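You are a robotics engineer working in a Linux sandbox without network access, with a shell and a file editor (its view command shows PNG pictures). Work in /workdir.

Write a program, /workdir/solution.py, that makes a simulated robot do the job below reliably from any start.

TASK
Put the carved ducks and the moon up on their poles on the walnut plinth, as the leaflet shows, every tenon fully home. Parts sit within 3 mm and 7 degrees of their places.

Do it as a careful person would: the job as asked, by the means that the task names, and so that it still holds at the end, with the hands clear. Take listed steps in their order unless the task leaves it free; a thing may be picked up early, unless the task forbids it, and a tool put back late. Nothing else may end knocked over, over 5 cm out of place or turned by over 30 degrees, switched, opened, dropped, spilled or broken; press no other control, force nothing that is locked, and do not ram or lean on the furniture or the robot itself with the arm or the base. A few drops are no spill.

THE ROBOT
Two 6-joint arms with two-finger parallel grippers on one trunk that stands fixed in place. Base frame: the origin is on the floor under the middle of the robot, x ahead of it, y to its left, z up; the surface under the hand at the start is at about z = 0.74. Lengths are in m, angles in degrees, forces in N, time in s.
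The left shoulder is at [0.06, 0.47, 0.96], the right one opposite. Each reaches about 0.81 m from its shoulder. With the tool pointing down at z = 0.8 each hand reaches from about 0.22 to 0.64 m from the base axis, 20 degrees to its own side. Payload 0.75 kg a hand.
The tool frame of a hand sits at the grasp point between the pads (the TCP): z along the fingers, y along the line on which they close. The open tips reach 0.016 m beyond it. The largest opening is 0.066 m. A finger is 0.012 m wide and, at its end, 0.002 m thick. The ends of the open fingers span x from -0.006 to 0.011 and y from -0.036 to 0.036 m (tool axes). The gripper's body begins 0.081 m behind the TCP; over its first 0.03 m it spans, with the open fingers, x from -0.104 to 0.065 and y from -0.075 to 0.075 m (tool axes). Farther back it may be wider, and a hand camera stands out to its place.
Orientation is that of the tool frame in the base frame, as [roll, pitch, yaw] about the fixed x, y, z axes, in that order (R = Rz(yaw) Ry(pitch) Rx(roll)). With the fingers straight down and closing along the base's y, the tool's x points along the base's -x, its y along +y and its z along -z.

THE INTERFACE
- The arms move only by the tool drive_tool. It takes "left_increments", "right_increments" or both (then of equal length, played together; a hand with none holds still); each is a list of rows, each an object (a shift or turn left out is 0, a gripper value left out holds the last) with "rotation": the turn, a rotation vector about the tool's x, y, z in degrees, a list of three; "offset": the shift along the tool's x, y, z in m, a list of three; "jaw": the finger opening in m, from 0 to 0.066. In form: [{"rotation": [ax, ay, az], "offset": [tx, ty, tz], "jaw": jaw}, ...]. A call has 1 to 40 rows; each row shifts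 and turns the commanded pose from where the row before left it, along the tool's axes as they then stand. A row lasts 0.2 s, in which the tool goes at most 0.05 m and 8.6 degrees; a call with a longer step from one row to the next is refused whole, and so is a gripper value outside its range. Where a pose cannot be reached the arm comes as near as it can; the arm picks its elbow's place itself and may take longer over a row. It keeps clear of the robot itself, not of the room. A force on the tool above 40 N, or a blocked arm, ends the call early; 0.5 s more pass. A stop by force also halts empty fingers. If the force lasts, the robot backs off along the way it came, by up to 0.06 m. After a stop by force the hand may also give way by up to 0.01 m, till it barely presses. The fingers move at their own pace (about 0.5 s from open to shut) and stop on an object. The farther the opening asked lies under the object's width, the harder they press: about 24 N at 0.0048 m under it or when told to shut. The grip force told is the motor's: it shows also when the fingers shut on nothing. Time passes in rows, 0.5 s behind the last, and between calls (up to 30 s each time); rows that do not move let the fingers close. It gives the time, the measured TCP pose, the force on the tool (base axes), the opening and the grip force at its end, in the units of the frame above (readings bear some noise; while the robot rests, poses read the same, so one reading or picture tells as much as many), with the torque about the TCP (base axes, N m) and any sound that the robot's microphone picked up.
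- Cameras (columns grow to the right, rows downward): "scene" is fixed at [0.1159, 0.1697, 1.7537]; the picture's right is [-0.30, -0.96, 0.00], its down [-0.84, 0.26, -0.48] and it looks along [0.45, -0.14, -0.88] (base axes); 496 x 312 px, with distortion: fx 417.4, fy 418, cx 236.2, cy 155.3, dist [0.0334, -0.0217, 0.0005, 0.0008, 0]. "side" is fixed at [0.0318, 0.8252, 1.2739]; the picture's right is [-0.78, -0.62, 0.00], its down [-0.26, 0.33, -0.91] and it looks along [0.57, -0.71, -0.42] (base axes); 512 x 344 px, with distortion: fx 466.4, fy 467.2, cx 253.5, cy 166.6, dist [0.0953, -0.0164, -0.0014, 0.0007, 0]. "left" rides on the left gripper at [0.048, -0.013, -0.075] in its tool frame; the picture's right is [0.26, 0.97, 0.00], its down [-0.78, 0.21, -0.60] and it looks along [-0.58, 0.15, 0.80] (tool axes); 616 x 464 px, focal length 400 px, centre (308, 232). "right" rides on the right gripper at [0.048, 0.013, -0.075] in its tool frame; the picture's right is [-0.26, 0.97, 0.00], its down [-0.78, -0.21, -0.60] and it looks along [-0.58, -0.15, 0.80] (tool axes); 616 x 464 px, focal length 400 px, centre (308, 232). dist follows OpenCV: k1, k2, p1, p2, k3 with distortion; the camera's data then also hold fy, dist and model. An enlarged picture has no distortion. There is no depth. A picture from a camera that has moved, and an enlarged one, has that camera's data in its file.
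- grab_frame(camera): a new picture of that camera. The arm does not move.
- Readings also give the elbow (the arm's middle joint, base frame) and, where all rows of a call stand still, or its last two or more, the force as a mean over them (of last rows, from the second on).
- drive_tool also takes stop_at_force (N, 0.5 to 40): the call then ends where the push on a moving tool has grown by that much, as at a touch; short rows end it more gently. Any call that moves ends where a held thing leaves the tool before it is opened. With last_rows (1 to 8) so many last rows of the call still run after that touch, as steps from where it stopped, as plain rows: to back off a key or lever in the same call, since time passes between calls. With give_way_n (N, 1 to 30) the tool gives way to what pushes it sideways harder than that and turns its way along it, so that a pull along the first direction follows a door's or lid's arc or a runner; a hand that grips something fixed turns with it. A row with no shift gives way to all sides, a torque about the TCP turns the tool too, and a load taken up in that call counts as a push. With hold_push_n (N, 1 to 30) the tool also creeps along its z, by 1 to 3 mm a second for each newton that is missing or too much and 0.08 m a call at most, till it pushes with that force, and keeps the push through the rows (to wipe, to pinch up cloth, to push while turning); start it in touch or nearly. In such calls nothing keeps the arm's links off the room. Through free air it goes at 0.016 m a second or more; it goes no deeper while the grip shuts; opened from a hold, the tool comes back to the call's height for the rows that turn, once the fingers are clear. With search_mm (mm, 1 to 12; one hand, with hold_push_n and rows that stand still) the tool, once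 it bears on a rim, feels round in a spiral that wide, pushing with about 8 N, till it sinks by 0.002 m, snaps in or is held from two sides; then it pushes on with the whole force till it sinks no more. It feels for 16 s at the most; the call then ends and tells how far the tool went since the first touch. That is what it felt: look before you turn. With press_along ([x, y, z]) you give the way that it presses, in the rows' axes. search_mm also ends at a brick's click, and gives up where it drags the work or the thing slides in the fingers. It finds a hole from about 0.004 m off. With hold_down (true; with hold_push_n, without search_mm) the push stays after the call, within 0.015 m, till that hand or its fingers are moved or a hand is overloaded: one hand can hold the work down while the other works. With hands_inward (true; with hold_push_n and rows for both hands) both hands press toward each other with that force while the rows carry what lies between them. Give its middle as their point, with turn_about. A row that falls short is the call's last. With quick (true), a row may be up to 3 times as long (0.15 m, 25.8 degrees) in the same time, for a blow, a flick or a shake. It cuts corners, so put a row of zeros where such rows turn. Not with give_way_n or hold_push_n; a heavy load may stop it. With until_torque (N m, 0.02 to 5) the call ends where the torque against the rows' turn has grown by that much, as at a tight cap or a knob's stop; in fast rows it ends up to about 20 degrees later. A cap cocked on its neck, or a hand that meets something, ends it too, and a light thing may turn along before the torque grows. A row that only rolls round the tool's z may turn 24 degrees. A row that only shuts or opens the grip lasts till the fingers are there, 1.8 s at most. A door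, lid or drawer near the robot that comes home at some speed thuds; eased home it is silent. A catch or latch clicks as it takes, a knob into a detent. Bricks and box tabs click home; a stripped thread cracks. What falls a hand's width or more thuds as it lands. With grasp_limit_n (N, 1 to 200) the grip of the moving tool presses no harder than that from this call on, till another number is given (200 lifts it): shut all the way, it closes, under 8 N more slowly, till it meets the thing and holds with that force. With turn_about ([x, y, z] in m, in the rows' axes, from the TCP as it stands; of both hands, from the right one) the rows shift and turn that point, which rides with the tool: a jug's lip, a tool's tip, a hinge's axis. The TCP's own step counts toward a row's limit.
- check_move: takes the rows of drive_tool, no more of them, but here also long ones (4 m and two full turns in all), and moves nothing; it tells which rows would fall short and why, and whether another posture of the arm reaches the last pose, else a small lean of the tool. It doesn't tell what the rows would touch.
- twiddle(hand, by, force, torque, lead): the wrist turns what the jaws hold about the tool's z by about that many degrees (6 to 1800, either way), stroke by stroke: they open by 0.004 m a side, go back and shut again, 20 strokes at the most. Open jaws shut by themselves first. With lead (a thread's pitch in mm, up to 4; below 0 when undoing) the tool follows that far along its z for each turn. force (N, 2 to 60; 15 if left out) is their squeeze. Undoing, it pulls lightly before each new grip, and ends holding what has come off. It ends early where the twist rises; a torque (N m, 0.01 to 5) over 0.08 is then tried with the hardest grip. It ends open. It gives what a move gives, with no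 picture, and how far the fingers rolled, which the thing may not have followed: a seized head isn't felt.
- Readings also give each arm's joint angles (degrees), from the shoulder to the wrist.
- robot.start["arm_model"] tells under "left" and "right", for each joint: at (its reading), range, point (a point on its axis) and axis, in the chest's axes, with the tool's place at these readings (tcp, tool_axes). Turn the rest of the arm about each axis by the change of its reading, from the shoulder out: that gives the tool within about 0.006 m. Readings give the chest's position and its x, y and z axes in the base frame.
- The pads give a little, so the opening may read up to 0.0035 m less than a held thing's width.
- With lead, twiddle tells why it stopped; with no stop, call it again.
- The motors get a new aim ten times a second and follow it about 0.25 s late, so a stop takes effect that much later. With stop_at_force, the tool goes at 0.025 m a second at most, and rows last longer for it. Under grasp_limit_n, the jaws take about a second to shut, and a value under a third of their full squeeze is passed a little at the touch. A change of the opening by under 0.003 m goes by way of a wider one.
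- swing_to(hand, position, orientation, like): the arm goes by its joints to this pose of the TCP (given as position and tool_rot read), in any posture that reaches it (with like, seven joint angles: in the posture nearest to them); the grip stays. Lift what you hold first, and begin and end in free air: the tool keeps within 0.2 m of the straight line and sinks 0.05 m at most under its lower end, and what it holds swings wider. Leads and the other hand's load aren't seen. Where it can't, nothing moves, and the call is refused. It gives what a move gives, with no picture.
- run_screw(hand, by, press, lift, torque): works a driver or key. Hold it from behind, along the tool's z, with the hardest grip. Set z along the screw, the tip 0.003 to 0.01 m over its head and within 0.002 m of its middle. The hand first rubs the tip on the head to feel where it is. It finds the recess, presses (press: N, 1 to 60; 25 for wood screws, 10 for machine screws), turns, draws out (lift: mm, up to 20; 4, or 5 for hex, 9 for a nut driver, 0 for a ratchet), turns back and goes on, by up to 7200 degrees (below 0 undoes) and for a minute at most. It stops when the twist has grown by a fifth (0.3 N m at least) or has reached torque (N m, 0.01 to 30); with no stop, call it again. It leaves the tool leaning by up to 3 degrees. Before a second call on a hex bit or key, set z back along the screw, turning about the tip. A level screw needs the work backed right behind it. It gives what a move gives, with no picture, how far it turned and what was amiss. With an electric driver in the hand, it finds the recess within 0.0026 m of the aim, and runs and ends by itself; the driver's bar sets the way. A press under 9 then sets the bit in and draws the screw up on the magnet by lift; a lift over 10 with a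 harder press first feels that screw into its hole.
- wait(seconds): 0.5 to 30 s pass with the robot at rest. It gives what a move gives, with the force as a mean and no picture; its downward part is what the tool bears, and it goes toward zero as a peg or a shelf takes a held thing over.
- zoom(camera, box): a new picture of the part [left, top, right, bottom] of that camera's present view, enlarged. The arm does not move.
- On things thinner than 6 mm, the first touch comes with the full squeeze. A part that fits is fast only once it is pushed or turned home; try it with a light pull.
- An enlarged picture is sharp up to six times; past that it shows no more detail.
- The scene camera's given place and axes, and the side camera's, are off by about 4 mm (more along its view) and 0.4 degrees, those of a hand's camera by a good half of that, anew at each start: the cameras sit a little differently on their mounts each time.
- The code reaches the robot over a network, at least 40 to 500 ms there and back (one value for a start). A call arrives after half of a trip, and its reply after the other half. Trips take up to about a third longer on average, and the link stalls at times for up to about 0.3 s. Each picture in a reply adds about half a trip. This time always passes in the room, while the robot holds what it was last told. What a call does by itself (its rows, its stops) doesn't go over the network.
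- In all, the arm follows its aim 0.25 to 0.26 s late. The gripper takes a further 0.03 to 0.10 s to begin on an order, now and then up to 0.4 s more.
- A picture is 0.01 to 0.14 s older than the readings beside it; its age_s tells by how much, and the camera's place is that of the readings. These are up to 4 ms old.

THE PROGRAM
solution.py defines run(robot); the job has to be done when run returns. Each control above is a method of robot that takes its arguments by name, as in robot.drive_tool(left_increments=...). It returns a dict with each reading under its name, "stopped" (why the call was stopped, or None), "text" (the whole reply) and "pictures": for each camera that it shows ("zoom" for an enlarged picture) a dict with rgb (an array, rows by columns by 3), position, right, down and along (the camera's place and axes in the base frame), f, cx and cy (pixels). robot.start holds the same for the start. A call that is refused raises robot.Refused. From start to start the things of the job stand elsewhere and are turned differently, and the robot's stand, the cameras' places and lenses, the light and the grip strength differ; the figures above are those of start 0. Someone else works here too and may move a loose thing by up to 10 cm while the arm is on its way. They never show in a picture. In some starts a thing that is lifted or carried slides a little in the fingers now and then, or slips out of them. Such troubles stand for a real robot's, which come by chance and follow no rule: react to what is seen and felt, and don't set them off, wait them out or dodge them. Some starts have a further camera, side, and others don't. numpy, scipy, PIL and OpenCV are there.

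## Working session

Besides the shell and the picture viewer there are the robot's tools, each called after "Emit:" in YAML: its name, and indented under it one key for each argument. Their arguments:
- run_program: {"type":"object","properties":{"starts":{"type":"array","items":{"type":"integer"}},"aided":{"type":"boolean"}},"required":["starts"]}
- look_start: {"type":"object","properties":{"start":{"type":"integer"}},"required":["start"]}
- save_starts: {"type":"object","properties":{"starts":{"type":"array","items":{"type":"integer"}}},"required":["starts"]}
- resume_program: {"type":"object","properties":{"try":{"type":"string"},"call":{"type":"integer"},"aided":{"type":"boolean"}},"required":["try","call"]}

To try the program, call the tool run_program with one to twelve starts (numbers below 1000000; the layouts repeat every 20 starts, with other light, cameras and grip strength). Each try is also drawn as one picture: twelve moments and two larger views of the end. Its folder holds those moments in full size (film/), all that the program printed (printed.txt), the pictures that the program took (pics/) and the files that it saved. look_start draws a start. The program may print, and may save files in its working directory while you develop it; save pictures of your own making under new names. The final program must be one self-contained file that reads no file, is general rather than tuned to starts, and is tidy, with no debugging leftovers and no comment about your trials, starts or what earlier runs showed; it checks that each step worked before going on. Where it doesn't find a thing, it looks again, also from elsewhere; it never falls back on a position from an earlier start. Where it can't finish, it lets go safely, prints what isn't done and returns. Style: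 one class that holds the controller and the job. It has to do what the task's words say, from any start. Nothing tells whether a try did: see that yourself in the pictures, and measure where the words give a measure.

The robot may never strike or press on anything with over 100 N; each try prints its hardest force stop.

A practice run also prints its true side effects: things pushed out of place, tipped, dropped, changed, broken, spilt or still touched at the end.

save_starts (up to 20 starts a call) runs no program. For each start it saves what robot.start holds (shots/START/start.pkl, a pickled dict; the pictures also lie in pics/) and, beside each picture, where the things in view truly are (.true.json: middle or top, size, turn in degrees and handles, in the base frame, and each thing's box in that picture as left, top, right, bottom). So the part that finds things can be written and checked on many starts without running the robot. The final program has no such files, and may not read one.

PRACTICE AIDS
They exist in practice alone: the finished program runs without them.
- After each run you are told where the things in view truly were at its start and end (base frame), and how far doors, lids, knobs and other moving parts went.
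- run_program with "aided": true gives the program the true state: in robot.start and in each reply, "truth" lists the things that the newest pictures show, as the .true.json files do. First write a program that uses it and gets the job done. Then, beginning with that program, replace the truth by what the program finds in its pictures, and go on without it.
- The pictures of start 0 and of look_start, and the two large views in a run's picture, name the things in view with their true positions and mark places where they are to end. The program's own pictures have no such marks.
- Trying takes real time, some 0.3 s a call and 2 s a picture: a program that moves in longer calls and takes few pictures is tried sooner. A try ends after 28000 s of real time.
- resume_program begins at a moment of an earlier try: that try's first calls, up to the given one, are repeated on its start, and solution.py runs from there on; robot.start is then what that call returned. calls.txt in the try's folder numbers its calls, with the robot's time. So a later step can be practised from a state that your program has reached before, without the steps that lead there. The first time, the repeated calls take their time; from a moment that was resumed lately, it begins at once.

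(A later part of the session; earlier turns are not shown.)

```bash
cd /workdir && cat src/a_geometry.py src/b_shapes.py src/b_tkinds.py
```

```text
"""Puts the carved ducks and the moon up on their poles on the walnut plinth.

Edge models of all things are fitted to the camera pictures.  One Kalman filter joins these fits
and so follows the things, the cameras, the arms' joint errors and each part's seat in the fingers.
"""
from contextlib import suppress
from functools import lru_cache
from itertools import product
from types import SimpleNamespace as Record

import cv2
import numpy as np
from numpy.lib.stride_tricks import sliding_window_view
from scipy.optimize import linear_sum_assignment
from scipy.spatial import ConvexHull
from scipy.spatial.transform import Rotation

MM = 0.001
DEG = np.pi / 180
UP = np.array([0.0, 0.0, 1.0])
TABLE_HEIGHT = 0.74


# ---------------------------------------------------------------- rigid motions

def turn(vector):
    return cv2.Rodrigues(np.asarray(vector, float))[0]


def turn_of(matrix):
    return Rotation.from_matrix(matrix[:3, :3]).as_rotvec()


def pose(rotation=None, position=(0, 0, 0)):
    matrix = np.eye(4)
    if rotation is not None:
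        matrix[:3, :3] = rotation
    matrix[:3, 3] = position
    return matrix


def spot(x=0, y=0, z=0, yaw=0):
    """An upright pose, given in millimetres and degrees."""
    return pose(turn(UP * yaw * DEG), np.array([x, y, z]) * MM)


def inverse(matrix):
    return pose(matrix[:3, :3].T, -matrix[:3, :3].T @ matrix[:3, 3])


def carry(matrix, points):
    return np.asarray(points) @ matrix[:3, :3].T + matrix[:3, 3]


def nudge(twist):
    return pose(turn(twist[3:]), twist[:3])


def twist_of(matrix):
    return np.r_[matrix[:3, 3], turn_of(matrix)]


def shifted(matrix, offset):
    return pose(matrix[:3, :3], matrix[:3, 3] + offset)


def adjoint(matrix):
    rotation, result = matrix[:3, :3], np.zeros((6, 6))
    result[:3, :3] = result[3:, 3:] = rotation
    result[:3, 3:] = np.cross(matrix[:3, 3], rotation.T).T
    return result


def spread(millimetres, degrees):
    """The covariance of a pose; each argument is one deviation or one for each axis."""
    return np.diag(np.r_[np.ones(3) * millimetres * MM, np.ones(3) * degrees * DEG] ** 2)


def unit(vectors):
    return vectors / (np.linalg.norm(vectors, axis=-1, keepdims=True) + 1e-12)


def line(start, end, step=0.02, swing=5 * DEG):
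    """The poses along the straight way from start (left out) to end."""
    shift, rotation = end[:3, 3] - start[:3, 3], turn_of(inverse(start) @ end)
    count = int(np.ceil(max(np.linalg.norm(shift) / step, np.linalg.norm(rotation) / swing, 1e-6)))
    return [pose(start[:3, :3] @ turn(rotation * share), start[:3, 3] + shift * share)
            for share in np.arange(1, count + 1) / count]


def attitude(heading, tilt, lean=0, roll=0):
    """Fingers tilted from straight down toward a heading, with the camera on their underside."""
    return (turn(UP * heading * DEG) @ turn([0, np.pi - tilt * DEG, 0])
            @ turn([lean * DEG, 0, 0]) @ turn(UP * roll * DEG))


# ---------------------------------------------------------------- the arms

HANDS = {'left': -1, 'right': 1}
OTHER = {'left': 'right', 'right': 'left'}
UPPER_ARM, ELBOW_BEND, FOREARM, HAND_LENGTH = np.hypot(0.3, 0.06), np.arctan2(0.06, 0.3), 0.3, 0.2
JOINT_RANGE = np.array([[-175, 175], [-104, 70], [2, 178], [-175, 175], [-105, 126], [-175, 175]]) * DEG
OPEN = 0.066


def shoulder_of(hand):
    return np.array([0.06, -0.47 * HANDS[hand], 0.96])


def arm_links(hand, joints):
    """The poses of upper arm, forearm and tool, and the joints' axes as twists."""
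    side, pitch = HANDS[hand], np.array([0.0, 1.0, 0.0])
    waist = turn(UP * side * joints[0])
    upper = pose(waist @ turn(pitch * (joints[1] + ELBOW_BEND)), shoulder_of(hand))
    fore = pose(waist @ turn(pitch * (joints[1] + joints[2])) @ turn(UP * side * joints[3]),
                carry(upper, UP * UPPER_ARM))
    wrist = carry(fore, UP * FOREARM)
    rotation = fore[:3, :3] @ turn(pitch * joints[4]) @ turn(UP * side * joints[5])
    axes = np.array([UP * side, waist[:, 1], waist[:, 1], fore[:3, 2] * side, fore[:3, 1], rotation[:, 2] * side])
    points = np.array([upper[:3, 3], upper[:3, 3], fore[:3, 3], wrist, wrist, wrist])
    return Record(upper=upper, fore=fore, tool=pose(rotation, wrist + rotation[:, 2] * HAND_LENGTH),
                  axes=np.c_[np.cross(points, axes), axes].T)


def posture(hand, tool):
    """The joint angles that bring the hand to this pose with the wrist bent the usual way, or None."""
    side, wrist = HANDS[hand], carry(tool, -UP * HAND_LENGTH) - shoulder_of(hand)
    cosine = (wrist @ wrist - UPPER_ARM ** 2 - FOREARM ** 2) / (2 * UPPER_ARM * FOREARM)
    if abs(cosine) >= 1:
        return None
    heading, bend = np.arctan2(wrist[1], wrist[0]), np.arccos(cosine)
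    rise = (np.arctan2(np.hypot(wrist[0], wrist[1]), wrist[2])
            - np.arctan2(FOREARM * np.sin(bend), UPPER_ARM + FOREARM * cosine))
    rest = (turn(UP * heading) @ turn([0, rise + bend, 0])).T @ tool[:3, :3]
    joints = np.array([side * heading, rise - ELBOW_BEND, bend + ELBOW_BEND, side * np.arctan2(rest[1, 2], rest[0, 2]),
                       np.arccos(np.clip(rest[2, 2], -1, 1)), side * np.arctan2(rest[2, 1], -rest[2, 0])])
    return joints if np.all((joints > JOINT_RANGE[:, 0]) & (joints < JOINT_RANGE[:, 1])) else None


def ease_of(joints):
    """About in degrees, how far an arm is from being stretched out, from its stops and from a straight wrist."""
    stops = np.minimum(joints - JOINT_RANGE[:, 0], JOINT_RANGE[:, 1] - joints) / DEG
    return min(*(stops - [8, 2, 8, 8, 8, 8]) * [1, 2, 1, 1, 1, 1], (joints[2] - ELBOW_BEND) / DEG - 14,
               joints[4] / DEG - 14)


def camera_pose(picture):
    left, _, right = np.linalg.svd(np.c_[picture['right'], picture['down'], picture['along']])
    return pose(left @ right, picture['position'])


# ---------------------------------------------------------------- shapes (drawn in millimetres)

def shape(solids, outlines=(), step=3.0, crease=35):
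    """Convex solids and lines on level faces, cut into short edges that know their two faces."""
    solids = [np.asarray(points, float) * MM for points in solids]
    planes, edges = [], []
    for owner, points in enumerate(solids):
        hull = ConvexHull(points)
        faces = hull.equations
        planes.append(faces[np.unique(np.round(faces * [1, 1, 1, 100], 3), axis=0, return_index=True)[1]])
        edges += [(*points[np.delete(hull.simplices[i], k)], faces[i, :3], faces[j, :3], owner)
                  for i, near in enumerate(hull.neighbors) for k, j in enumerate(near)
                  if j > i and faces[i, :3] @ faces[j, :3] < 0.9999]
    for points, facing in outlines:
        edges += [(a * MM, b * MM, UP * facing, UP * facing, -1) for a, b in zip(points, np.roll(points, 1, 0))]
    start, end, first, second, owners = map(np.array, zip(*edges))
    counts = np.maximum(np.round(np.linalg.norm(end - start, axis=1) / (step * MM)), 1).astype(int)
    index = np.repeat(np.arange(len(edges)), counts)
    span = ((end - start) / counts[:, None])[index]
    middle = start[index] + span * np.concatenate([np.arange(count) + 0.5 for count in counts])[:, None]
    first, second, owners = first[index], second[index], owners[index]
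    keep = np.ones(len(index), bool)
    for face, other in ((first, second), (second, first)):
        probe = middle + unit(face * (face * other).sum(1)[:, None] - other) * 0.6 * MM + face * 0.1 * MM
        for owner, faces in enumerate(planes):
            keep &= (depth_to(faces, probe) > 0) | (owners == owner) | (owners < 0)
    corners = np.vstack(solids)
    *centres, centre = [(points.min(0) + points.max(0)) / 2 for points in solids + [corners]]
    return Record(middle=middle[keep], span=span[keep], first=first[keep], second=second[keep],
                  crease=crease * DEG, drawn=owners[keep] < 0, planes=planes, corners=corners, points=np.r_[middle[keep], corners],
                  centre=centre, radius=np.linalg.norm(corners - centre, axis=1).max(), centres=np.array(centres),
                  radii=np.array([np.linalg.norm(p - c, axis=1).max() for p, c in zip(solids, centres)]))


def depth_to(planes, points):
    """How far points lie outside a convex solid, at the least; negative inside."""
    return (points @ planes[:, :3].T + planes[:, 3]).max(1)


def hidden_by(form, eye, points, margin):
    """Which points the shape hides from the eye; all in the shape's frame."""
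    rays = eye - points
    lengths = np.linalg.norm(rays, axis=1)
    rays = rays / lengths[:, None]
    offsets = form.centres[:, None] - points
    along = np.clip((offsets * rays).sum(2), 0, lengths)
    near = np.linalg.norm(offsets - along[..., None] * rays, axis=2) < form.radii[:, None] + margin
    hidden = np.zeros(len(points), bool)
    for planes, chosen in zip(form.planes, near):
        if chosen.any():
            rate = rays[chosen] @ planes[:, :3].T + 1e-12
            reach = (margin - points[chosen] @ planes[:, :3].T - planes[:, 3]) / rate
            enter = np.maximum(np.where(rate < 0, reach, -9).max(1), 0)
            leave = np.minimum(np.where(rate > 0, reach, 9).min(1), lengths[chosen])
            hidden[chosen] |= leave - enter > 0.8 * MM
    return hidden


def gap_between(ones, others, most=0.03):
    """The free room between two lists of shapes with their poses, counted up to the given length."""
    middles = [np.array([carry(where, form.centre) for form, where in side]) for side in (ones, others)]
    apart = (np.linalg.norm(middles[0][:, None] - middles[1], axis=2) - [form.radius for form, _ in others]).T
    for k, i in zip(*np.nonzero(apart - [form.radius for form, _ in ones] < most)):
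        into = inverse(others[k][1]) @ ones[i][1]
        for a, b, into in ((ones[i][0], others[k][0], into), (others[k][0], ones[i][0], inverse(into))):
            centres = carry(into, a.centres)
            near = [planes for planes in b.planes if (depth_to(planes, centres) - a.radii).min() < most]
            if not near:
                break
            points = carry(into, a.points)
            most = min(most, *(depth_to(planes, points).min() for planes in near))
    return most


def prism(outline, *heights):
    return np.array([[x, y, z] for z in heights for x, y in outline], float)


def oblong(half_x, half_y, x=0, y=0):
    return np.array([[-half_x, -half_y], [half_x, -half_y], [half_x, half_y], [-half_x, half_y]]) + [x, y]


def box(xs, ys, zs):
    return np.array(list(product(xs, ys, zs)), float)


def tenon(half, root, tip, x=0):
    shank = tip - 2 * np.sign(tip - root)
    return np.r_[prism(oblong(half, half, x), root, shank), prism(oblong(half - 1.5, half - 1.5, x), tip)]


PLINTH_TOP, RACK_TOP, RAIL_TOP, MAT_TOP = 37, 25, 23, 9
POLE_TENON, HEAD_TENON = 14, 12
HOLES = {'back left': (-115, 35), 'back middle': (0, 35), 'back right': (115, 35),
         'front left': (-72, -29), 'front right': (72, -29)}
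POLE_LENGTHS = {'shortest pole': 45, 'short pole': 70, 'middle pole': 95, 'long pole': 120, 'longest pole': 145}
RACK_SLOTS = list(product((-65, 0, 65), (-50, 50)))
BOARD_ROWS = (-96, -32, 32, 96)
BODY_MORTISE = 8.0
NECK_SEAT = (28.8, 0, 28.1)


def plinth_shape():
    rim = np.array([[-133.8, 64.2], [129.4, 64.2], [147.4, 55.1], [152.2, 8.8], [139.1, -32.6], [99.9, -56.0],
                    [0.6, -63.8], [-93.6, -58.1], [-138.0, -35.8], [-152.0, 1.7], [-149.1, 53.7]])
    inward = unit(np.roll(rim, -1, 0) - rim)[:, ::-1] * [1, -1]
    mitre = inward + np.roll(inward, 1, 0)
    top = rim + 1.4 * mitre / (mitre * inward).sum(1)[:, None]
    return shape([np.r_[prism(rim, 0, PLINTH_TOP - 0.8), prism(top, PLINTH_TOP)]],
                 [(prism(oblong(5.15, 5.15, *hole), PLINTH_TOP), 1) for hole in HOLES.values()], step=7)


def rack_shape():
    return shape([prism(oblong(95, 80), 0, 8)] + [prism(oblong(85, 16, 0, y), 8, RACK_TOP) for y in (-50, 50)],
                 [(prism(oblong(92, 77), MAT_TOP), 1)], step=7)


def board_shape():
    return shape([prism(oblong(100, 127.5), 0, 8), prism(oblong(16, 115, 50), 8, RAIL_TOP)],
                 [(prism(oblong(97, 124.5), MAT_TOP), 1)], step=7)


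def clutter_shapes():
    """The room that is left to other things: beside the board, beside the rack and behind the plinth."""
    return {'board': shape([np.r_[box((112, 320), (-100, 150), (0, 25)), box((160, 280), (0, 130), [145])]], step=15),
            'rack': shape([box((-330, -135), (-160, 100), (0, 55))], step=15),
            'plinth': shape([np.r_[box((-380, 120), (160, 350), [0]), box((-380, 120), (260, 350), [280])]], step=25)}


def pole_shape(length):
    section = [(sx * x, sy * y) for sx, sy in product((-1, 1), repeat=2) for x, y in ((8, 5.5), (5.5, 8))]
    return shape([prism(section, 0, length), tenon(5, 0, -POLE_TENON), tenon(5, length, length + POLE_TENON)])


def moon_shape():
    radius, half, centre = 25.75, 8.8, 23.25
    foot = np.arccos(centre / radius)
    return shape([[(r * np.sin(angle), side * y, centre - r * np.cos(angle) if 0 < k < 26 else 0)
                   for k, angle in enumerate(np.linspace(foot, 2 * np.pi - foot, 27))
                   for side in (-1, 1) for r, y in ((radius - 2.3, half), (radius, half - 1.45))]],
                 [(prism(oblong(5.15, 5.15), 0), -1)])


def body_shape():
    """The breast points along x; the origin is the middle of the underside."""
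    ribs = [(45.7, 12.7, 23.0, 5.0), (38.7, 7.2, 28.3, 11.2), (30.8, 3.0, 29.5, 14.1), (18.7, 0, 29.4, 15.6),
            (1.4, 0, 28.3, 15.5), (-11.3, 0.6, 27.0, 14.0), (-23.8, 8.4, 26.4, 10.9), (-36.0, 21.4, 31.5, 6.0),
            (-45.3, 33.6, 37.0, 2.0)]
    section = [(0.37, 1), (0.8, 0.9), (1, 0.39), (1, -0.52), (0.78, -0.99), (0.4, -1)]
    rings = [[(x, side * y * half, (low + high + z * (high - low)) / 2) for y, z in section for side in (-1, 1)]
             for x, low, high, half in ribs]
    return shape([np.vstack(rings[:-2]), np.vstack(rings[-3:-1]), np.vstack(rings[-2:])],
                 [(prism(oblong(4.15, 4.15, NECK_SEAT[0]), NECK_SEAT[2]), 1),
                  (prism(oblong(5.15, 5.15, BODY_MORTISE), 0), -1)], crease=55)


def head_shape():
    """The beak points along x; the origin is the root of the tenon."""
    def ring(corners, fullness):
        angles = np.arange(corners) * 2 * np.pi / corners
        return zip(*(np.sign(v) * np.abs(v) ** fullness for v in np.round([np.cos(angles), np.sin(angles)], 9)))

    neck = [[(x + 6.8 * c, 6.8 * s, z) for c, s in ring(8, 0.94)] for x, z in ((0, 0), (-2.9, 14.5), (-3.2, 34))]
    skull = [(-12.3, 38.8, 3.0, 3.6), (-6.9, 38.7, 7.4, 8.8), (3.0, 39.8, 7.6, 9.8), (11.9, 40.2, 4.9, 6.4)]
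    beak = [(12.0, 39.5, 5.4, 3.1), (23.1, 41.6, 3.7, 2.0), (32.9, 44.7, 2.4, 1.4)]
    lofts = [[(x, s * half, z + c * height) for x, z, half, height in ribs for c, s in ring(12, 0.85)]
             for ribs in (skull, beak)]
    return shape([neck[0] + neck[1], neck[1] + neck[2], *lofts, tenon(4, 0, -HEAD_TENON)], crease=55)


@lru_cache(maxsize=None)
def finger_shape(opening):
    wedge = [(-1.2, 0.1, 16), (8.55, 0.1, 16), (-1.2, 2, 16), (8.55, 2, 16),
             (-22, 5.75, -45), (25.5, 5.75, -45), (-18, 28, -45), (21.3, 28, -45)]
    return shape([(np.array(wedge) + [0, opening / 2, 0]) * [1, side, 1] for side in (-1, 1)])


@lru_cache(maxsize=None)
def knuckle_shape(opening):
    profile = [(-24, -45), (-24, -68), (22, -68), (31, -56), (31, -47), (24, -41)]
    return shape([[(x, side * (opening / 2 + y), z) for x, z in profile for y in (5.5, 30)] for side in (-1, 1)],
                 step=8)


def trunk_shape():
    """The room that the arms leave to the robot's own body."""
    stand = np.r_[box((-150, 192), (-720, 720), (700, 860)), box((-150, 130), (-720, 720), [1000])]
    return shape([stand, box((-150, 110), (-200, 200), (700, 1700))], step=200)


def wrist_shape(hand):
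    barrel = [(42 * np.cos(angle), 42 * np.sin(angle)) for angle in np.arange(8) * np.pi / 4]
    return shape([np.r_[box((-16, 22), (-75, 75), [-66]), box((-24, 33), (-75, 75), [-92])],
                  box((-35, 30), (-20, 20), (-130, -82)), box((-110, -30), (-21, 21), (-135, -92)),
                  box((40, 69), np.array([-11, 11]) + 13 * HANDS[hand], (-92, -68)), prism(barrel, -125, -225)],
                 step=10)


# ---------------------------------------------------------------- the kinds of parts, and how to hold them

TILTS = range(-180, 180, 15)
PAD = np.array([0.0035, 0, 0.009])
SPARE = 0.012
BACK_OFF = 0.035
LIFT = 0.032
BOARD_AT_HAND = 0.465


def grip(point, rotation, width, cost, depth=6):
    """The tool's pose in a part's frame, with the middle of the pads on a point of the part."""
    return Record(pose=pose(rotation, (np.array(point) - rotation @ [3.5, 0, depth]) * MM), width=width * MM,
                  point=point, cost=cost, fits=None)


def backed(tool, distance=BACK_OFF):
    return shifted(tool, -tool[:3, 2] * distance)


def cheapest(ways):
    return sorted((way for way in ways if way.cost < np.inf), key=lambda way: way.cost)


def about_x(degrees):
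    return turn([degrees * DEG, 0, 0])


def lying(form, rotation):
    """The pose in which a shape, turned so, touches the table under the base frame's origin."""
    middle, lowest = rotation @ form.centre, (form.corners @ rotation[2]).min()
    return pose(rotation, [-middle[0], -middle[1], TABLE_HEIGHT - lowest])


def part_kind(form, grips, twins, joint):
    """A part with its grips, its symmetries, the length of its joint and the turns in which it may lie."""
    faces, downs = ConvexHull(form.corners).equations, []
    heights = -faces[:, :3] @ form.middle.mean(0) - faces[:, 3]
    for face in faces[np.argsort(heights)[:np.sum(heights < 1.3 * heights.min())], :3]:
        if all(face @ twin[:3, :3] @ down < 0.88 for down, twin in product(downs, twins)):
            downs.append(face)
    return Record(form=form, grips=grips, twins=twins, joint=joint * MM,
                  rests=[Rotation.align_vectors([-UP], [down])[0].as_matrix() for down in downs])


def pole_kind(length):
    grips = [grip((0, 0, z), attitude(heading, tilt), *((19, 0.6) if heading % 90 else (16, 0)))
             for z, heading, tilt in product(np.linspace(10, length - 10, length // 18 + 1), range(0, 360, 45), TILTS)]
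    grips += [grip((0, 0, length * share), attitude(heading, tilt), 19 if heading % 90 else 16, 1.5, 12)
              for share, heading, tilt in product((0.3, 0.5, 0.7), range(0, 360, 45), TILTS)]
    twins = [spot(yaw=yaw) @ flip for yaw in range(0, 360, 90)
             for flip in (pose(), pose(about_x(180), UP * length * MM))]
    return part_kind(pole_shape(length), grips, twins, POLE_TENON)


def moon_kind():
    grips = [grip((0, 0, 23), attitude(heading, tilt), 17.6, 0.03 * depth, depth)
             for heading, tilt, depth in product((0, 180), TILTS, (8, 16))]
    grips += [grip((0, 0, 23.2), turn([0, across * DEG, 0]) @ attitude(heading, tilt), 51, 2, 11)
              for across, heading, tilt in product((-50, -25, 0, 25, 50), (90, 270), TILTS)]
    return part_kind(moon_shape(), grips, [pose(), spot(yaw=180)], POLE_TENON)


def body_kind():
    grips = [grip((x, 0, z), about_x(90) @ attitude(heading, tilt), 28, 0.8, 10)
             for (x, z), heading, tilt in product(((-10, 13.7), (26, 15.4)), (0, 180), TILTS)]
    grips += [grip((x, 0, 14), attitude(heading, tilt), 31, abs(x - 10) / 25, 8)
              for x, heading, tilt in product((3, 10, 17), (0, 180), TILTS)]
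    grips += [grip((9, 0, 14), about_x(lean) @ attitude(heading, tilt), 33, 2.5, 9)
              for lean, heading, tilt in product((-67, -45, -23, 23, 45, 67), (0, 180), TILTS)]
    return part_kind(body_shape(), grips, [pose()], POLE_TENON)


def head_kind():
    grips = [grip((x, 0, z), attitude(heading, tilt), 13, cost, depth)
             for (x, z, cost, depth), heading, tilt
             in product(((-2.4, 12, 0, 8), (-3, 18, 0, 8), (-3, 24, 0, 8), (-3, 22, 1.5, 12.5)),
                        np.arange(22.5, 360, 45), TILTS)]
    grips += [grip((-1, 0, 39.5), attitude(heading, tilt), 15, 0.5, 9) for heading, tilt in product((0, 180), TILTS)]
    return part_kind(head_shape(), grips, [pose()], HEAD_TENON)


def board_kind():
    grips = [grip((50, end * 107, 19), attitude(heading, tilt), 32, 0, 10)
             for end, heading, tilt in product((-1, 1), (90, 270), TILTS)]
    return Record(form=board_shape(), grips=grips)


def on_plinth(hole):
    return 'plinth', spot(*HOLES[hole], PLINTH_TOP)


def on_pole(pole, yaw, mortise=BODY_MORTISE):
    return pole, spot(z=POLE_LENGTHS[pole], yaw=yaw) @ spot(-mortise)


BASES = {'plinth': plinth_shape, 'board': board_shape, 'rack': rack_shape}
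WOODS = {'black': (-0.55, -0.25, -0.35), 'walnut': (-0.25, 0.05, -0.05), 'cherry': (0.1, 0.4, 0.55),
         'pale': (0.7, -0.2, -0.15)}
LEAFLET = [
    {'middle pole': on_plinth('back right'), 'longest pole': on_plinth('back middle'),
     'long pole': on_plinth('back left')},
    {'pale body': on_pole('middle pole', 180), 'moon': on_pole('longest pole', 0, 0),
     'walnut body': on_pole('long pole', 0)},
    {'short pole': on_plinth('front right'), 'shortest pole': on_plinth('front left')},
    {'black body': on_pole('short pole', 180), 'cherry body': on_pole('shortest pole', 0)},
    {f'{wood} head': (f'{wood} body', spot(*NECK_SEAT)) for wood in reversed(WOODS)}]
SEATS = {name: seat for step in LEAFLET for name, seat in step.items()}
```

```bash
cd /workdir && cat src/c_vision.py src/d_filter.py
```

```text
# ---------------------------------------------------------------- edges in pictures

def view_of(camera, picture):
    """A picture as brightness and two colour contrasts, all logarithmic so that shade matters little."""
    light = np.log(cv2.GaussianBlur(picture['rgb'].astype(np.float32), (0, 0), 0.7) + 12)
    mix = np.array([[1 / 3, 1.5, 0.75], [1 / 3, -1.5, 0.75], [1 / 3, 0, -1.5]], np.float32)
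    return Record(camera=camera, tones=light @ mix, f=picture['f'], centre=np.array([picture['cx'], picture['cy']]),
                  size=np.array(picture['rgb'].shape[1::-1]), maps={}, focus=None)


def project(view, points):
    return view.f * points[..., :2] / np.maximum(points[..., 2:], 0.01) + view.centre


def outline_of(form, relative, view):
    """The edges of a shape that would show in a view, given its pose in the camera's frame."""
    toward = unit(inverse(relative)[:3, 3] - form.middle)
    one, two = (form.first * toward).sum(1), (form.second * toward).sum(1)
    rim = one * two < 0
    sharp = form.drawn | ((form.first * form.second).sum(1) < np.cos(form.crease))
    points = carry(relative, form.middle)
    pixels = project(view, points)
    facing = rim | (sharp & (np.minimum(one, two) > 0.1))
    chosen = np.nonzero(facing & (points[:, 2] > 0.03) & np.all((pixels > 4) & (pixels < view.size - 5), axis=1))[0]
    local, points, pixels, drawn = form.middle[chosen], points[chosen], pixels[chosen], form.drawn[chosen]
    outward = unit(form.first + form.second)[chosen]
    span = (project(view, carry(relative, local + 0.01 * form.span[chosen])) - pixels) * 100
    normal = unit(span)[:, ::-1] * [1, -1]
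    normal *= np.where(((project(view, carry(relative, local + outward * 1e-4)) - pixels) * normal).sum(1) < 0,
                       -1, 1)[:, None]
    length = np.linalg.norm(span, axis=1)
    return Record(local=local, pixels=pixels, span=span, normal=normal, points=points, rim=rim[chosen],
                  scale=view.f / points[:, 2], lifted=local + outward * np.where(drawn, 2, 0.15)[:, None] * MM,
                  weight=np.minimum(length / 10, 1) * np.where(rim[chosen] | drawn, 1, 0.4),
                  portion=np.ones(len(chosen)) / max(facing.sum(), 1))


def some_of(edges, chosen):
    return Record(**{key: value[chosen] for key, value in vars(edges).items()})


def pixel_rates(edges, relative, directions):
    """How fast the edges move along picture directions with a twist of their shape."""
    slope = (directions * edges.points[:, :2]).sum(1) / edges.points[:, 2]
    rate = (np.c_[directions, -slope] * edges.scale[:, None]) @ relative[:3, :3]
    return np.c_[rate, np.cross(edges.local, rate)]


def steps_near(view, edges, reach):
    """The offsets and strengths of the four clearest steps of tone across each edge."""
    offsets = np.arange(-reach - 1.5, reach + 1.51, 0.5)
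    across = edges.pixels[:, None] + edges.normal[:, None] * offsets[:, None]
    profile = 0
    for share in (-0.4, -0.2, 0, 0.2, 0.4):
        where = (across + share * edges.span[:, None]).astype(np.float32)
        profile = profile + cv2.remap(view.tones, where, None, cv2.INTER_LINEAR, borderMode=cv2.BORDER_REPLICATE) / 5
    step = np.linalg.norm(profile[:, 4:] - profile[:, :-4], axis=2)
    before, here, after = step[:, :-2], step[:, 1:-1], step[:, 2:]
    peak = np.where((here >= before) & (here > after), here, 0)
    exact = offsets[3:-3] + np.clip((before - after) / np.minimum(before - 2 * here + after, -1e-6), -1, 1) / 4
    best = np.argsort(-peak, axis=1)[:, :4]
    strength = np.take_along_axis(peak, best, 1)
    strength = np.clip((strength - 0.03) / 0.15, 0, 1) * np.sqrt(strength / (strength[:, :1] + 1e-9))
    return np.take_along_axis(exact, best, 1), strength


def edge_maps(view, shrink):
    """For eight directions, how much better than chance an edge fits at each place of the shrunk picture."""
    if shrink not in view.maps:
        tones = cv2.resize(view.tones, None, fx=1 / shrink, fy=1 / shrink, interpolation=cv2.INTER_AREA)
        across, down = cv2.Sobel(tones, -1, 1, 0) / 4, cv2.Sobel(tones, -1, 0, 1) / 4
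        size = np.sqrt((across ** 2 + down ** 2).sum(2)) + 1e-6
        focus = 1 if view.focus is None else cv2.resize(view.focus, tones.shape[1::-1], interpolation=cv2.INTER_AREA)
        maps = []
        for angle in np.arange(8) * np.pi / 8:
            part = np.linalg.norm(across * np.cos(angle) + down * np.sin(angle), axis=2)
            fit = (focus * np.minimum(part / 0.25, 1) * (part / size) ** 8).astype(np.float32)
            maps.append(cv2.GaussianBlur(cv2.dilate(fit, np.ones((3, 3))), (0, 0), 1.0))
        view.maps[shrink] = np.array(maps) - 0.8 * cv2.GaussianBlur(np.mean(maps, 0), (0, 0), 4)
    return view.maps[shrink]


def shift_scores(view, shrink, pixels, normals, weights, reach):
    """The mean fit of edges for each shift of up to reach cells."""
    key = (shrink, reach)
    if key not in view.maps:
        padded = np.pad(edge_maps(view, shrink), ((0, 0), (reach, reach), (reach, reach)))
        view.maps[key] = sliding_window_view(padded, (2 * reach + 1,) * 2, axis=(1, 2))
    windows = view.maps[key]
    columns, rows = np.clip(np.round((pixels + 0.5) / shrink - 0.5), 0, np.array(windows.shape[2:0:-1]) - 1).T
    direction = np.round(np.arctan2(normals[:, 1], normals[:, 0]) * 8 / np.pi).astype(int) % 8
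    return np.tensordot((weights / weights.sum()).astype(np.float32),
                        windows[direction, rows.astype(int), columns.astype(int)], 1)


class Setback(Exception):
    """A step did not work."""


JOINT_PLAY = np.array([0.3, 0.4, 0.5, 0.7, 0.7, 0.7]) * DEG
FRICTION = np.array([0.3, 0.7, 0.35, 0.2, 0.15, 0.05]) * DEG
SAG = np.array([0, -0.3, -0.15, 0, 0, 0]) * DEG
SEEN, FAIR, SURE, CLEAR = 0.45, 0.52, 0.64, 0.72
AWAY = 9.0


class DuckJob:
    """The controller and the job."""

    def __init__(self, robot):
        self.robot = robot
        self.reply = robot.start
        self.frames = {}
        self.state, self.cov = np.zeros(0), np.zeros((0, 0))
        self.chance, self.whim, self.leeway = np.random.default_rng(0), 0, 0
        self.lenses = {camera: view_of(camera, picture) for camera, picture in robot.start['pictures'].items()}
        self.fixed = ['scene']
        self.wrists = {hand: wrist_shape(hand) for hand in HANDS}
        self.link = shape([box((-38, 38), (-42, 42), (-30, 320))], step=20)
        self.slab = shape([box((-400, 900), (-900, 900), (-50, 0))], step=300)
        self.trunk = trunk_shape()
        self.fences, self.views, self.slots, self.tones, self.board_drawn = [], [], {}, {}, np.zeros(3)
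        self.kinds = {name: pole_kind(length) for name, length in POLE_LENGTHS.items()}
        self.kinds |= {'moon': moon_kind(), 'board': board_kind()}
        for piece, kind in (('body', body_kind()), ('head', head_kind())):
            self.kinds |= {f'{wood} {piece}': kind for wood in WOODS}
        self.angles = {hand: self.joints(hand) for hand in HANDS}
        self.aim = {hand: self.angles[hand] + SAG for hand in HANDS}
        self.add('table', None, pose(None, UP * TABLE_HEIGHT), spread([0, 0, 2], 0))
        for camera, picture in robot.start['pictures'].items():
            if camera in HANDS:
                self.add(f'{camera} offsets', None, pose(), np.eye(6) * (2.3 * DEG) ** 2)
                self.add(f'{camera} play', None, pose(), np.diag(JOINT_PLAY ** 2))
                self.add(camera, None, pose(), spread(0, 0))
                self.add(f'{camera} camera', camera, inverse(self.reading(camera)) @ camera_pose(picture),
                         spread([1.4, 1.4, 3], 0.25))
            else:
                self.add(f'{camera} camera', None, camera_pose(picture), spread([3, 3, 6], 0.35))
        for name in (*BASES, *SEATS):
            self.add(name, 'table', spot(z=AWAY / MM), spread(0, 0), BASES[name]() if name in BASES else self.kinds[name].form)

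    # ------------------------------------------------------------ the filter: a tree of uncertain frames

    def add(self, name, parent, base, cov, form=None):
        size = len(self.state)
        self.frames[name] = Record(parent=parent, base=base, form=form, at=slice(size, size + 6))
        self.state, self.cov = np.r_[self.state, np.zeros(6)], np.pad(self.cov, (0, 6))
        self.cov[size:, size:] = cov

    def reset(self, name, parent, base, cov):
        """Forgets what was known about where a thing is."""
        frame = self.frames[name]
        frame.parent, frame.base = parent, base
        self.state[frame.at], self.cov[frame.at], self.cov[:, frame.at] = 0, 0, 0
        self.cov[frame.at, frame.at] = cov

    def loosen(self, name, millimetres, degrees, about=None):
        """Adds doubt along the thing's own axes, or along those of another pose."""
        at = self.frames[name].at
        into = np.eye(6) if about is None else adjoint(inverse(self.place(name)) @ about)
        self.cov[at, at] += into @ spread(millimetres, degrees) @ into.T

    def attach(self, name, parent):
        """From now on the thing goes with this parent."""
        frame, change = self.frames[name], np.eye(len(self.state))
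        change[frame.at] = self.rates_between(name, parent, self.state)
        frame.base, frame.parent = inverse(self.place(parent)) @ self.place(name), parent
        self.state[frame.at], self.cov = 0, change @ self.cov @ change.T

    def reading(self, hand):
        rotation = Rotation.from_euler('xyz', self.reply[f'{hand}_tool_rot'], degrees=True)
        return pose(rotation.as_matrix(), self.reply[f'{hand}_position'])

    def joints(self, hand):
        """The joint readings, made finer by the reading of the tool's pose."""
        rough = np.delete(self.reply[f'{hand}_joint angles'], 2) * DEG
        links = arm_links(hand, rough)
        rates = adjoint(inverse(links.tool)) @ links.axes
        trust = np.r_[[1 / (0.05 * MM)] * 3, [1 / (0.03 * DEG)] * 3]
        miss = twist_of(inverse(links.tool) @ self.reading(hand))
        return rough + np.linalg.lstsq(np.r_[rates * trust[:, None], np.eye(6) / (0.05 * DEG)],
                                       np.r_[miss * trust, np.zeros(6)], rcond=None)[0]

    def joint_error(self, hand, state):
        return state[self.frames[f'{hand} offsets'].at] + state[self.frames[f'{hand} play'].at]

    def arm(self, hand, state):
        return arm_links(hand, self.angles[hand] + self.joint_error(hand, state))

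    def place(self, name, state=None):
        """The pose of a frame in the base frame."""
        if name is None:
            return pose()
        state, frame = self.state if state is None else state, self.frames[name]
        below = self.arm(name, state).tool if name in HANDS else self.place(frame.parent, state)
        return below @ frame.base @ nudge(state[frame.at])

    def rates(self, name, state):
        """The twist of a frame, in the base frame, for each change of the state."""
        if name is None:
            return np.zeros((6, len(state)))
        rates = self.rates(self.frames[name].parent, state)
        if name in HANDS:
            rates[:, self.frames[f'{name} offsets'].at] = self.arm(name, state).axes
            rates[:, self.frames[f'{name} play'].at] = self.arm(name, state).axes
        rates[:, self.frames[name].at] = adjoint(self.place(name, state))
        return rates

    def rates_between(self, name, other, state):
        return adjoint(inverse(self.place(name, state))) @ (self.rates(name, state) - self.rates(other, state))

    def doubt(self, name, other):
        """The covariance of a frame's pose against another, along its own axes."""
        rates = self.rates_between(name, other, self.state)
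        return rates @ self.cov @ rates.T

    def take_in(self, reply):
        """Keeps the readings; the farther an arm has gone, the less is known of its play."""
        self.reply = reply
        for hand in HANDS:
            before, self.angles[hand] = self.angles[hand], self.joints(hand)
            gone = np.abs(self.angles[hand] - before)
            kept = np.exp(-(gone.sum() / (150 * DEG) + 0.1 * np.minimum(gone / DEG, 1)))
            at = self.frames[f'{hand} play'].at
            self.state[at] *= kept
            self.cov[at] *= kept[:, None]
            self.cov[:, at] *= kept
            self.cov[at, at] += np.diag((1 - kept ** 2) * JOINT_PLAY ** 2)
        return reply

    def things(self):
        return [name for name, frame in self.frames.items() if frame.form]

    def holder(self, name):
        """The hand that carries a thing, or None."""
        return name if name is None or name in HANDS else self.holder(self.frames[name].parent)

    def held(self, hand):
        return next((name for name in self.things() if self.frames[name].parent == hand), None)

    def base_of(self, name):
        """The thing on the table, or in a hand, that this one stands on."""
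        parent = self.frames[name].parent
        return name if parent == 'table' or parent in HANDS else self.base_of(parent)

    def is_seated(self, name):
        return name in SEATS and self.frames[name].parent == SEATS[name][0]

    def middle(self, name):
        return carry(self.place(name), self.frames[name].form.centre)

    def opening(self, hand):
        return self.reply[f'{hand}_grip_width']

    # ------------------------------------------------------------ seeing

    def screens(self, camera, state):
        """All that may hide an edge from a camera, as shape, pose and margin."""
        found = [(self.frames[name].form, self.place(name, state), 0) for name in self.things()]
        for hand in HANDS:
            links, width = self.arm(hand, state), round(self.opening(hand) / MM * 2) / 2
            found += [(finger_shape(width), links.tool, (0.5 if hand == camera else 1.5) * MM),
                      (knuckle_shape(width), links.tool, 1.5 * MM)]
            if hand != camera:
                found += [(self.wrists[hand], links.tool, 6 * MM), (self.link, links.fore, 0),
                          (self.link, links.upper, 0)]
        return found

    def edges_of(self, view, names, state, least=3):
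        """The visible edges of some things; a hand's name stands for its fingertips."""
        camera = self.place(f'{view.camera} camera', state)
        found, places = {}, {name: self.place(name, state) for name in names}
        for name in names:
            form = finger_shape(round(self.opening(name) / MM, 1)) if name in HANDS else self.frames[name].form
            edges = outline_of(form, inverse(camera) @ places[name], view)
            found[name] = some_of(edges, edges.rim & (edges.local[:, 2] > -0.025)) if name in HANDS else edges
        points = np.vstack([carry(places[name], found[name].lifted) for name in names])
        shown = np.ones(len(points), bool)
        for form, where, margin in [] if view.camera in names else self.screens(view.camera, state):
            back = inverse(where)
            shown[shown] = ~hidden_by(form, carry(back, camera[:3, 3]), carry(back, points[shown]), margin)
        parts = np.split(shown, np.cumsum([len(found[name].weight) for name in names]))
        found = {name: some_of(found[name], part) for name, part in zip(names, parts)}
        return {name: edges for name, edges in found.items() if edges.weight.sum() > least}

    def guesses(self, view, names, count=3):
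        """States, within what the filter allows, at which the things' edges meet the picture's best."""
        camera, found = f'{view.camera} camera', self.edges_of(view, names, self.state)
        if not found:
            return []
        anchor = max(found, key=lambda name: found[name].weight.sum())
        relative = inverse(self.place(camera)) @ self.place(anchor)
        edges = Record(**{key: np.concatenate([vars(part)[key] for part in found.values()])
                          for key in vars(found[anchor])})
        edges = some_of(edges, np.argsort(-edges.weight * self.chance.uniform(0.3, 1, len(edges.weight)))[:220])
        edges.local = carry(inverse(relative), edges.points)
        rates = self.rates_between(anchor, camera, self.state)
        cov = rates @ self.cov @ rates.T + spread(0.02, 0.02)
        moves = np.stack([pixel_rates(edges, relative, np.tile(way, (len(edges.weight), 1))) for way in np.eye(2)], 1)
        shift = moves.mean(0)
        shift_cov = shift @ cov @ shift.T
        widest = 3.5 * np.sqrt(np.linalg.eigvalsh(shift_cov)[-1])
        gain = cov @ shift.T @ np.linalg.inv(shift_cov)
        rest = cov - gain @ shift @ cov
        warp = np.sqrt(max(np.einsum('nai,ij,naj->', moves, rest, moves) / len(moves), 0))
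        if widest < 3 and warp < 1:
            return [self.state]
        shrink = int(np.clip(max(widest / 30, warp / 4) + 0.5, 1, 4))
        reach = int(min(widest / shrink + 2, 50))
        cells = np.moveaxis(np.mgrid[-reach:reach + 1, -reach:reach + 1][::-1], 0, 2) * shrink
        penalty = 0.004 * np.einsum('yxi,ij,yxj->yx', cells, np.linalg.inv(shift_cov + np.eye(2)), cells)
        draws = self.chance.multivariate_normal(np.zeros(6), rest, int(np.clip(8 * (warp / shrink) ** 2, 1, 150)),
                                                check_valid='ignore')
        draws[0] = 0
        ranked = []
        for twist in draws:
            pixels = project(view, carry(relative @ nudge(twist), edges.local))
            scores = shift_scores(view, shrink, pixels, edges.normal, edges.weight, reach) - penalty
            for _ in range(2):
                row, column = np.unravel_index(scores.argmax(), scores.shape)
                ranked.append((scores[row, column], twist + gain @ cells[row, column], pixels + cells[row, column]))
                scores[max(row - 4, 0):row + 5, max(column - 4, 0):column + 5] = -1
        ranked.sort(key=lambda entry: -entry[0])
        picked = []
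        for score, twist, pixels in ranked:
            if len(picked) < count and score > 0.75 * ranked[0][0] and all(
                    np.abs(pixels - other).mean() > 2 * shrink for _, other in picked):
                picked.append((twist, pixels))
        return [self.state + self.cov @ rates.T @ np.linalg.solve(cov, twist) for twist, _ in picked]

    def refine(self, view, names, state, widths=(4, 2, 1, 0.6)):
        """The filter's update by one picture, found by drawing the edges ever closer to its steps."""
        camera, size = f'{view.camera} camera', len(state)
        information, fit, pulled = np.zeros((size, size)), {}, np.zeros(size)
        for width in widths:
            terms, start = {}, state
            for name, edges in self.edges_of(view, names, state).items():
                relative = inverse(self.place(camera, state)) @ self.place(name, state)
                sigma = np.hypot(width, 0.15 * MM * np.median(edges.scale))
                terms[name] = (edges, sigma, np.c_[pixel_rates(edges, relative, edges.normal), edges.rim],
                               self.rates_between(name, camera, state), *steps_near(view, edges, int(3 * sigma + 3)))
            swell = dict.fromkeys(terms, 0.0)
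            for _ in range(4):
                information, pull, fit = np.zeros((size, size)), np.zeros(size), {}
                for name, (edges, sigma, slopes, rates, offsets, strengths) in terms.items():
                    miss = offsets - (slopes @ np.r_[rates @ (state - start), swell[name]])[:, None]
                    likely = strengths * np.exp(-0.5 * (miss / sigma) ** 2)
                    total = likely.sum(1)
                    matched = edges.weight * total / (total + 0.1)
                    fit[name] = Record(seen=edges.weight.sum(), share=matched.sum() / edges.weight.sum())
                    weighted = slopes.T * matched / (2 * sigma ** 2)
                    normal, right = weighted @ slopes, weighted @ ((likely * offsets).sum(1) / (total + 1e-12))
                    normal[6, 6] += 1 / (0.2 ** 2 + (0.06 * MM * np.median(edges.scale)) ** 2)
                    reduced = normal[:6, :6] - np.outer(normal[6, :6], normal[6, :6]) / normal[6, 6]
                    soften = np.linalg.inv(np.eye(6) + reduced @ spread(0.08, 0.08))
                    swell[name] = (right[6] - normal[6, :6] @ rates @ (state - start)) / normal[6, 6]
                    information += rates.T @ soften @ reduced @ rates
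                    pull += rates.T @ soften @ (right[:6] - normal[6, :6] * right[6] / normal[6, 6])
                pulled = np.linalg.solve(np.eye(size) + information @ self.cov,
                                         pull + information @ (start - self.state))
                state = self.state + self.cov @ pulled
        seen = sum(part.seen for part in fit.values())
        share = sum(part.seen * part.share for part in fit.values()) / max(seen, 1)
        return Record(state=state, information=information, fit=fit, share=share,
                      score=(share - 0.3) * seen - 0.25 * pulled @ self.cov @ pulled)

    def measure(self, view, names):
        """Updates the filter with things that move together; tells how well each one in view fits."""
        tries = [self.refine(view, names, state) for state in self.guesses(view, names)]
        if not tries:
            return {}
        best = max(tries, key=lambda result: result.score)
        good = [name for name, part in best.fit.items() if part.share > SEEN]
        if good and best.score > 0:
            final = self.refine(view, good, best.state, (0.6,))
            cov = np.linalg.solve(np.eye(len(self.state)) + self.cov @ final.information, self.cov)
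            self.state, self.cov = final.state, (cov + cov.T) / 2
        return {name: part.share * (best.score > 0) for name, part in best.fit.items()}

    def study(self, view):
        """Measures all that a picture shows: first what stands, then what the hands carry."""
        shares = {}
        for holder in (None, *HANDS):
            names = [name for name in self.things() if self.holder(name) == holder]
            shares.update(self.measure(view, names) if names else {})
        return shares

    def picture(self, camera, around=None, radius=0.1):
        """A new view, enlarged as far as a ball around a point allows."""
        lens = self.lenses[camera]
        corner, size = np.zeros(2), lens.size
        if around is not None:
            point = carry(inverse(self.place(f'{camera} camera')), around)
            size = lens.size * np.clip(2 * radius * lens.f / max(point[2], 0.03) / lens.size[1], 1 / 6, 1)
            corner = np.clip(project(lens, point) - size / 2, 0, lens.size - size)
        reply = self.robot.zoom(camera=camera, box=[int(value) for value in np.r_[corner, corner + size]])
        return view_of(camera, reply['pictures']['zoom'])
```

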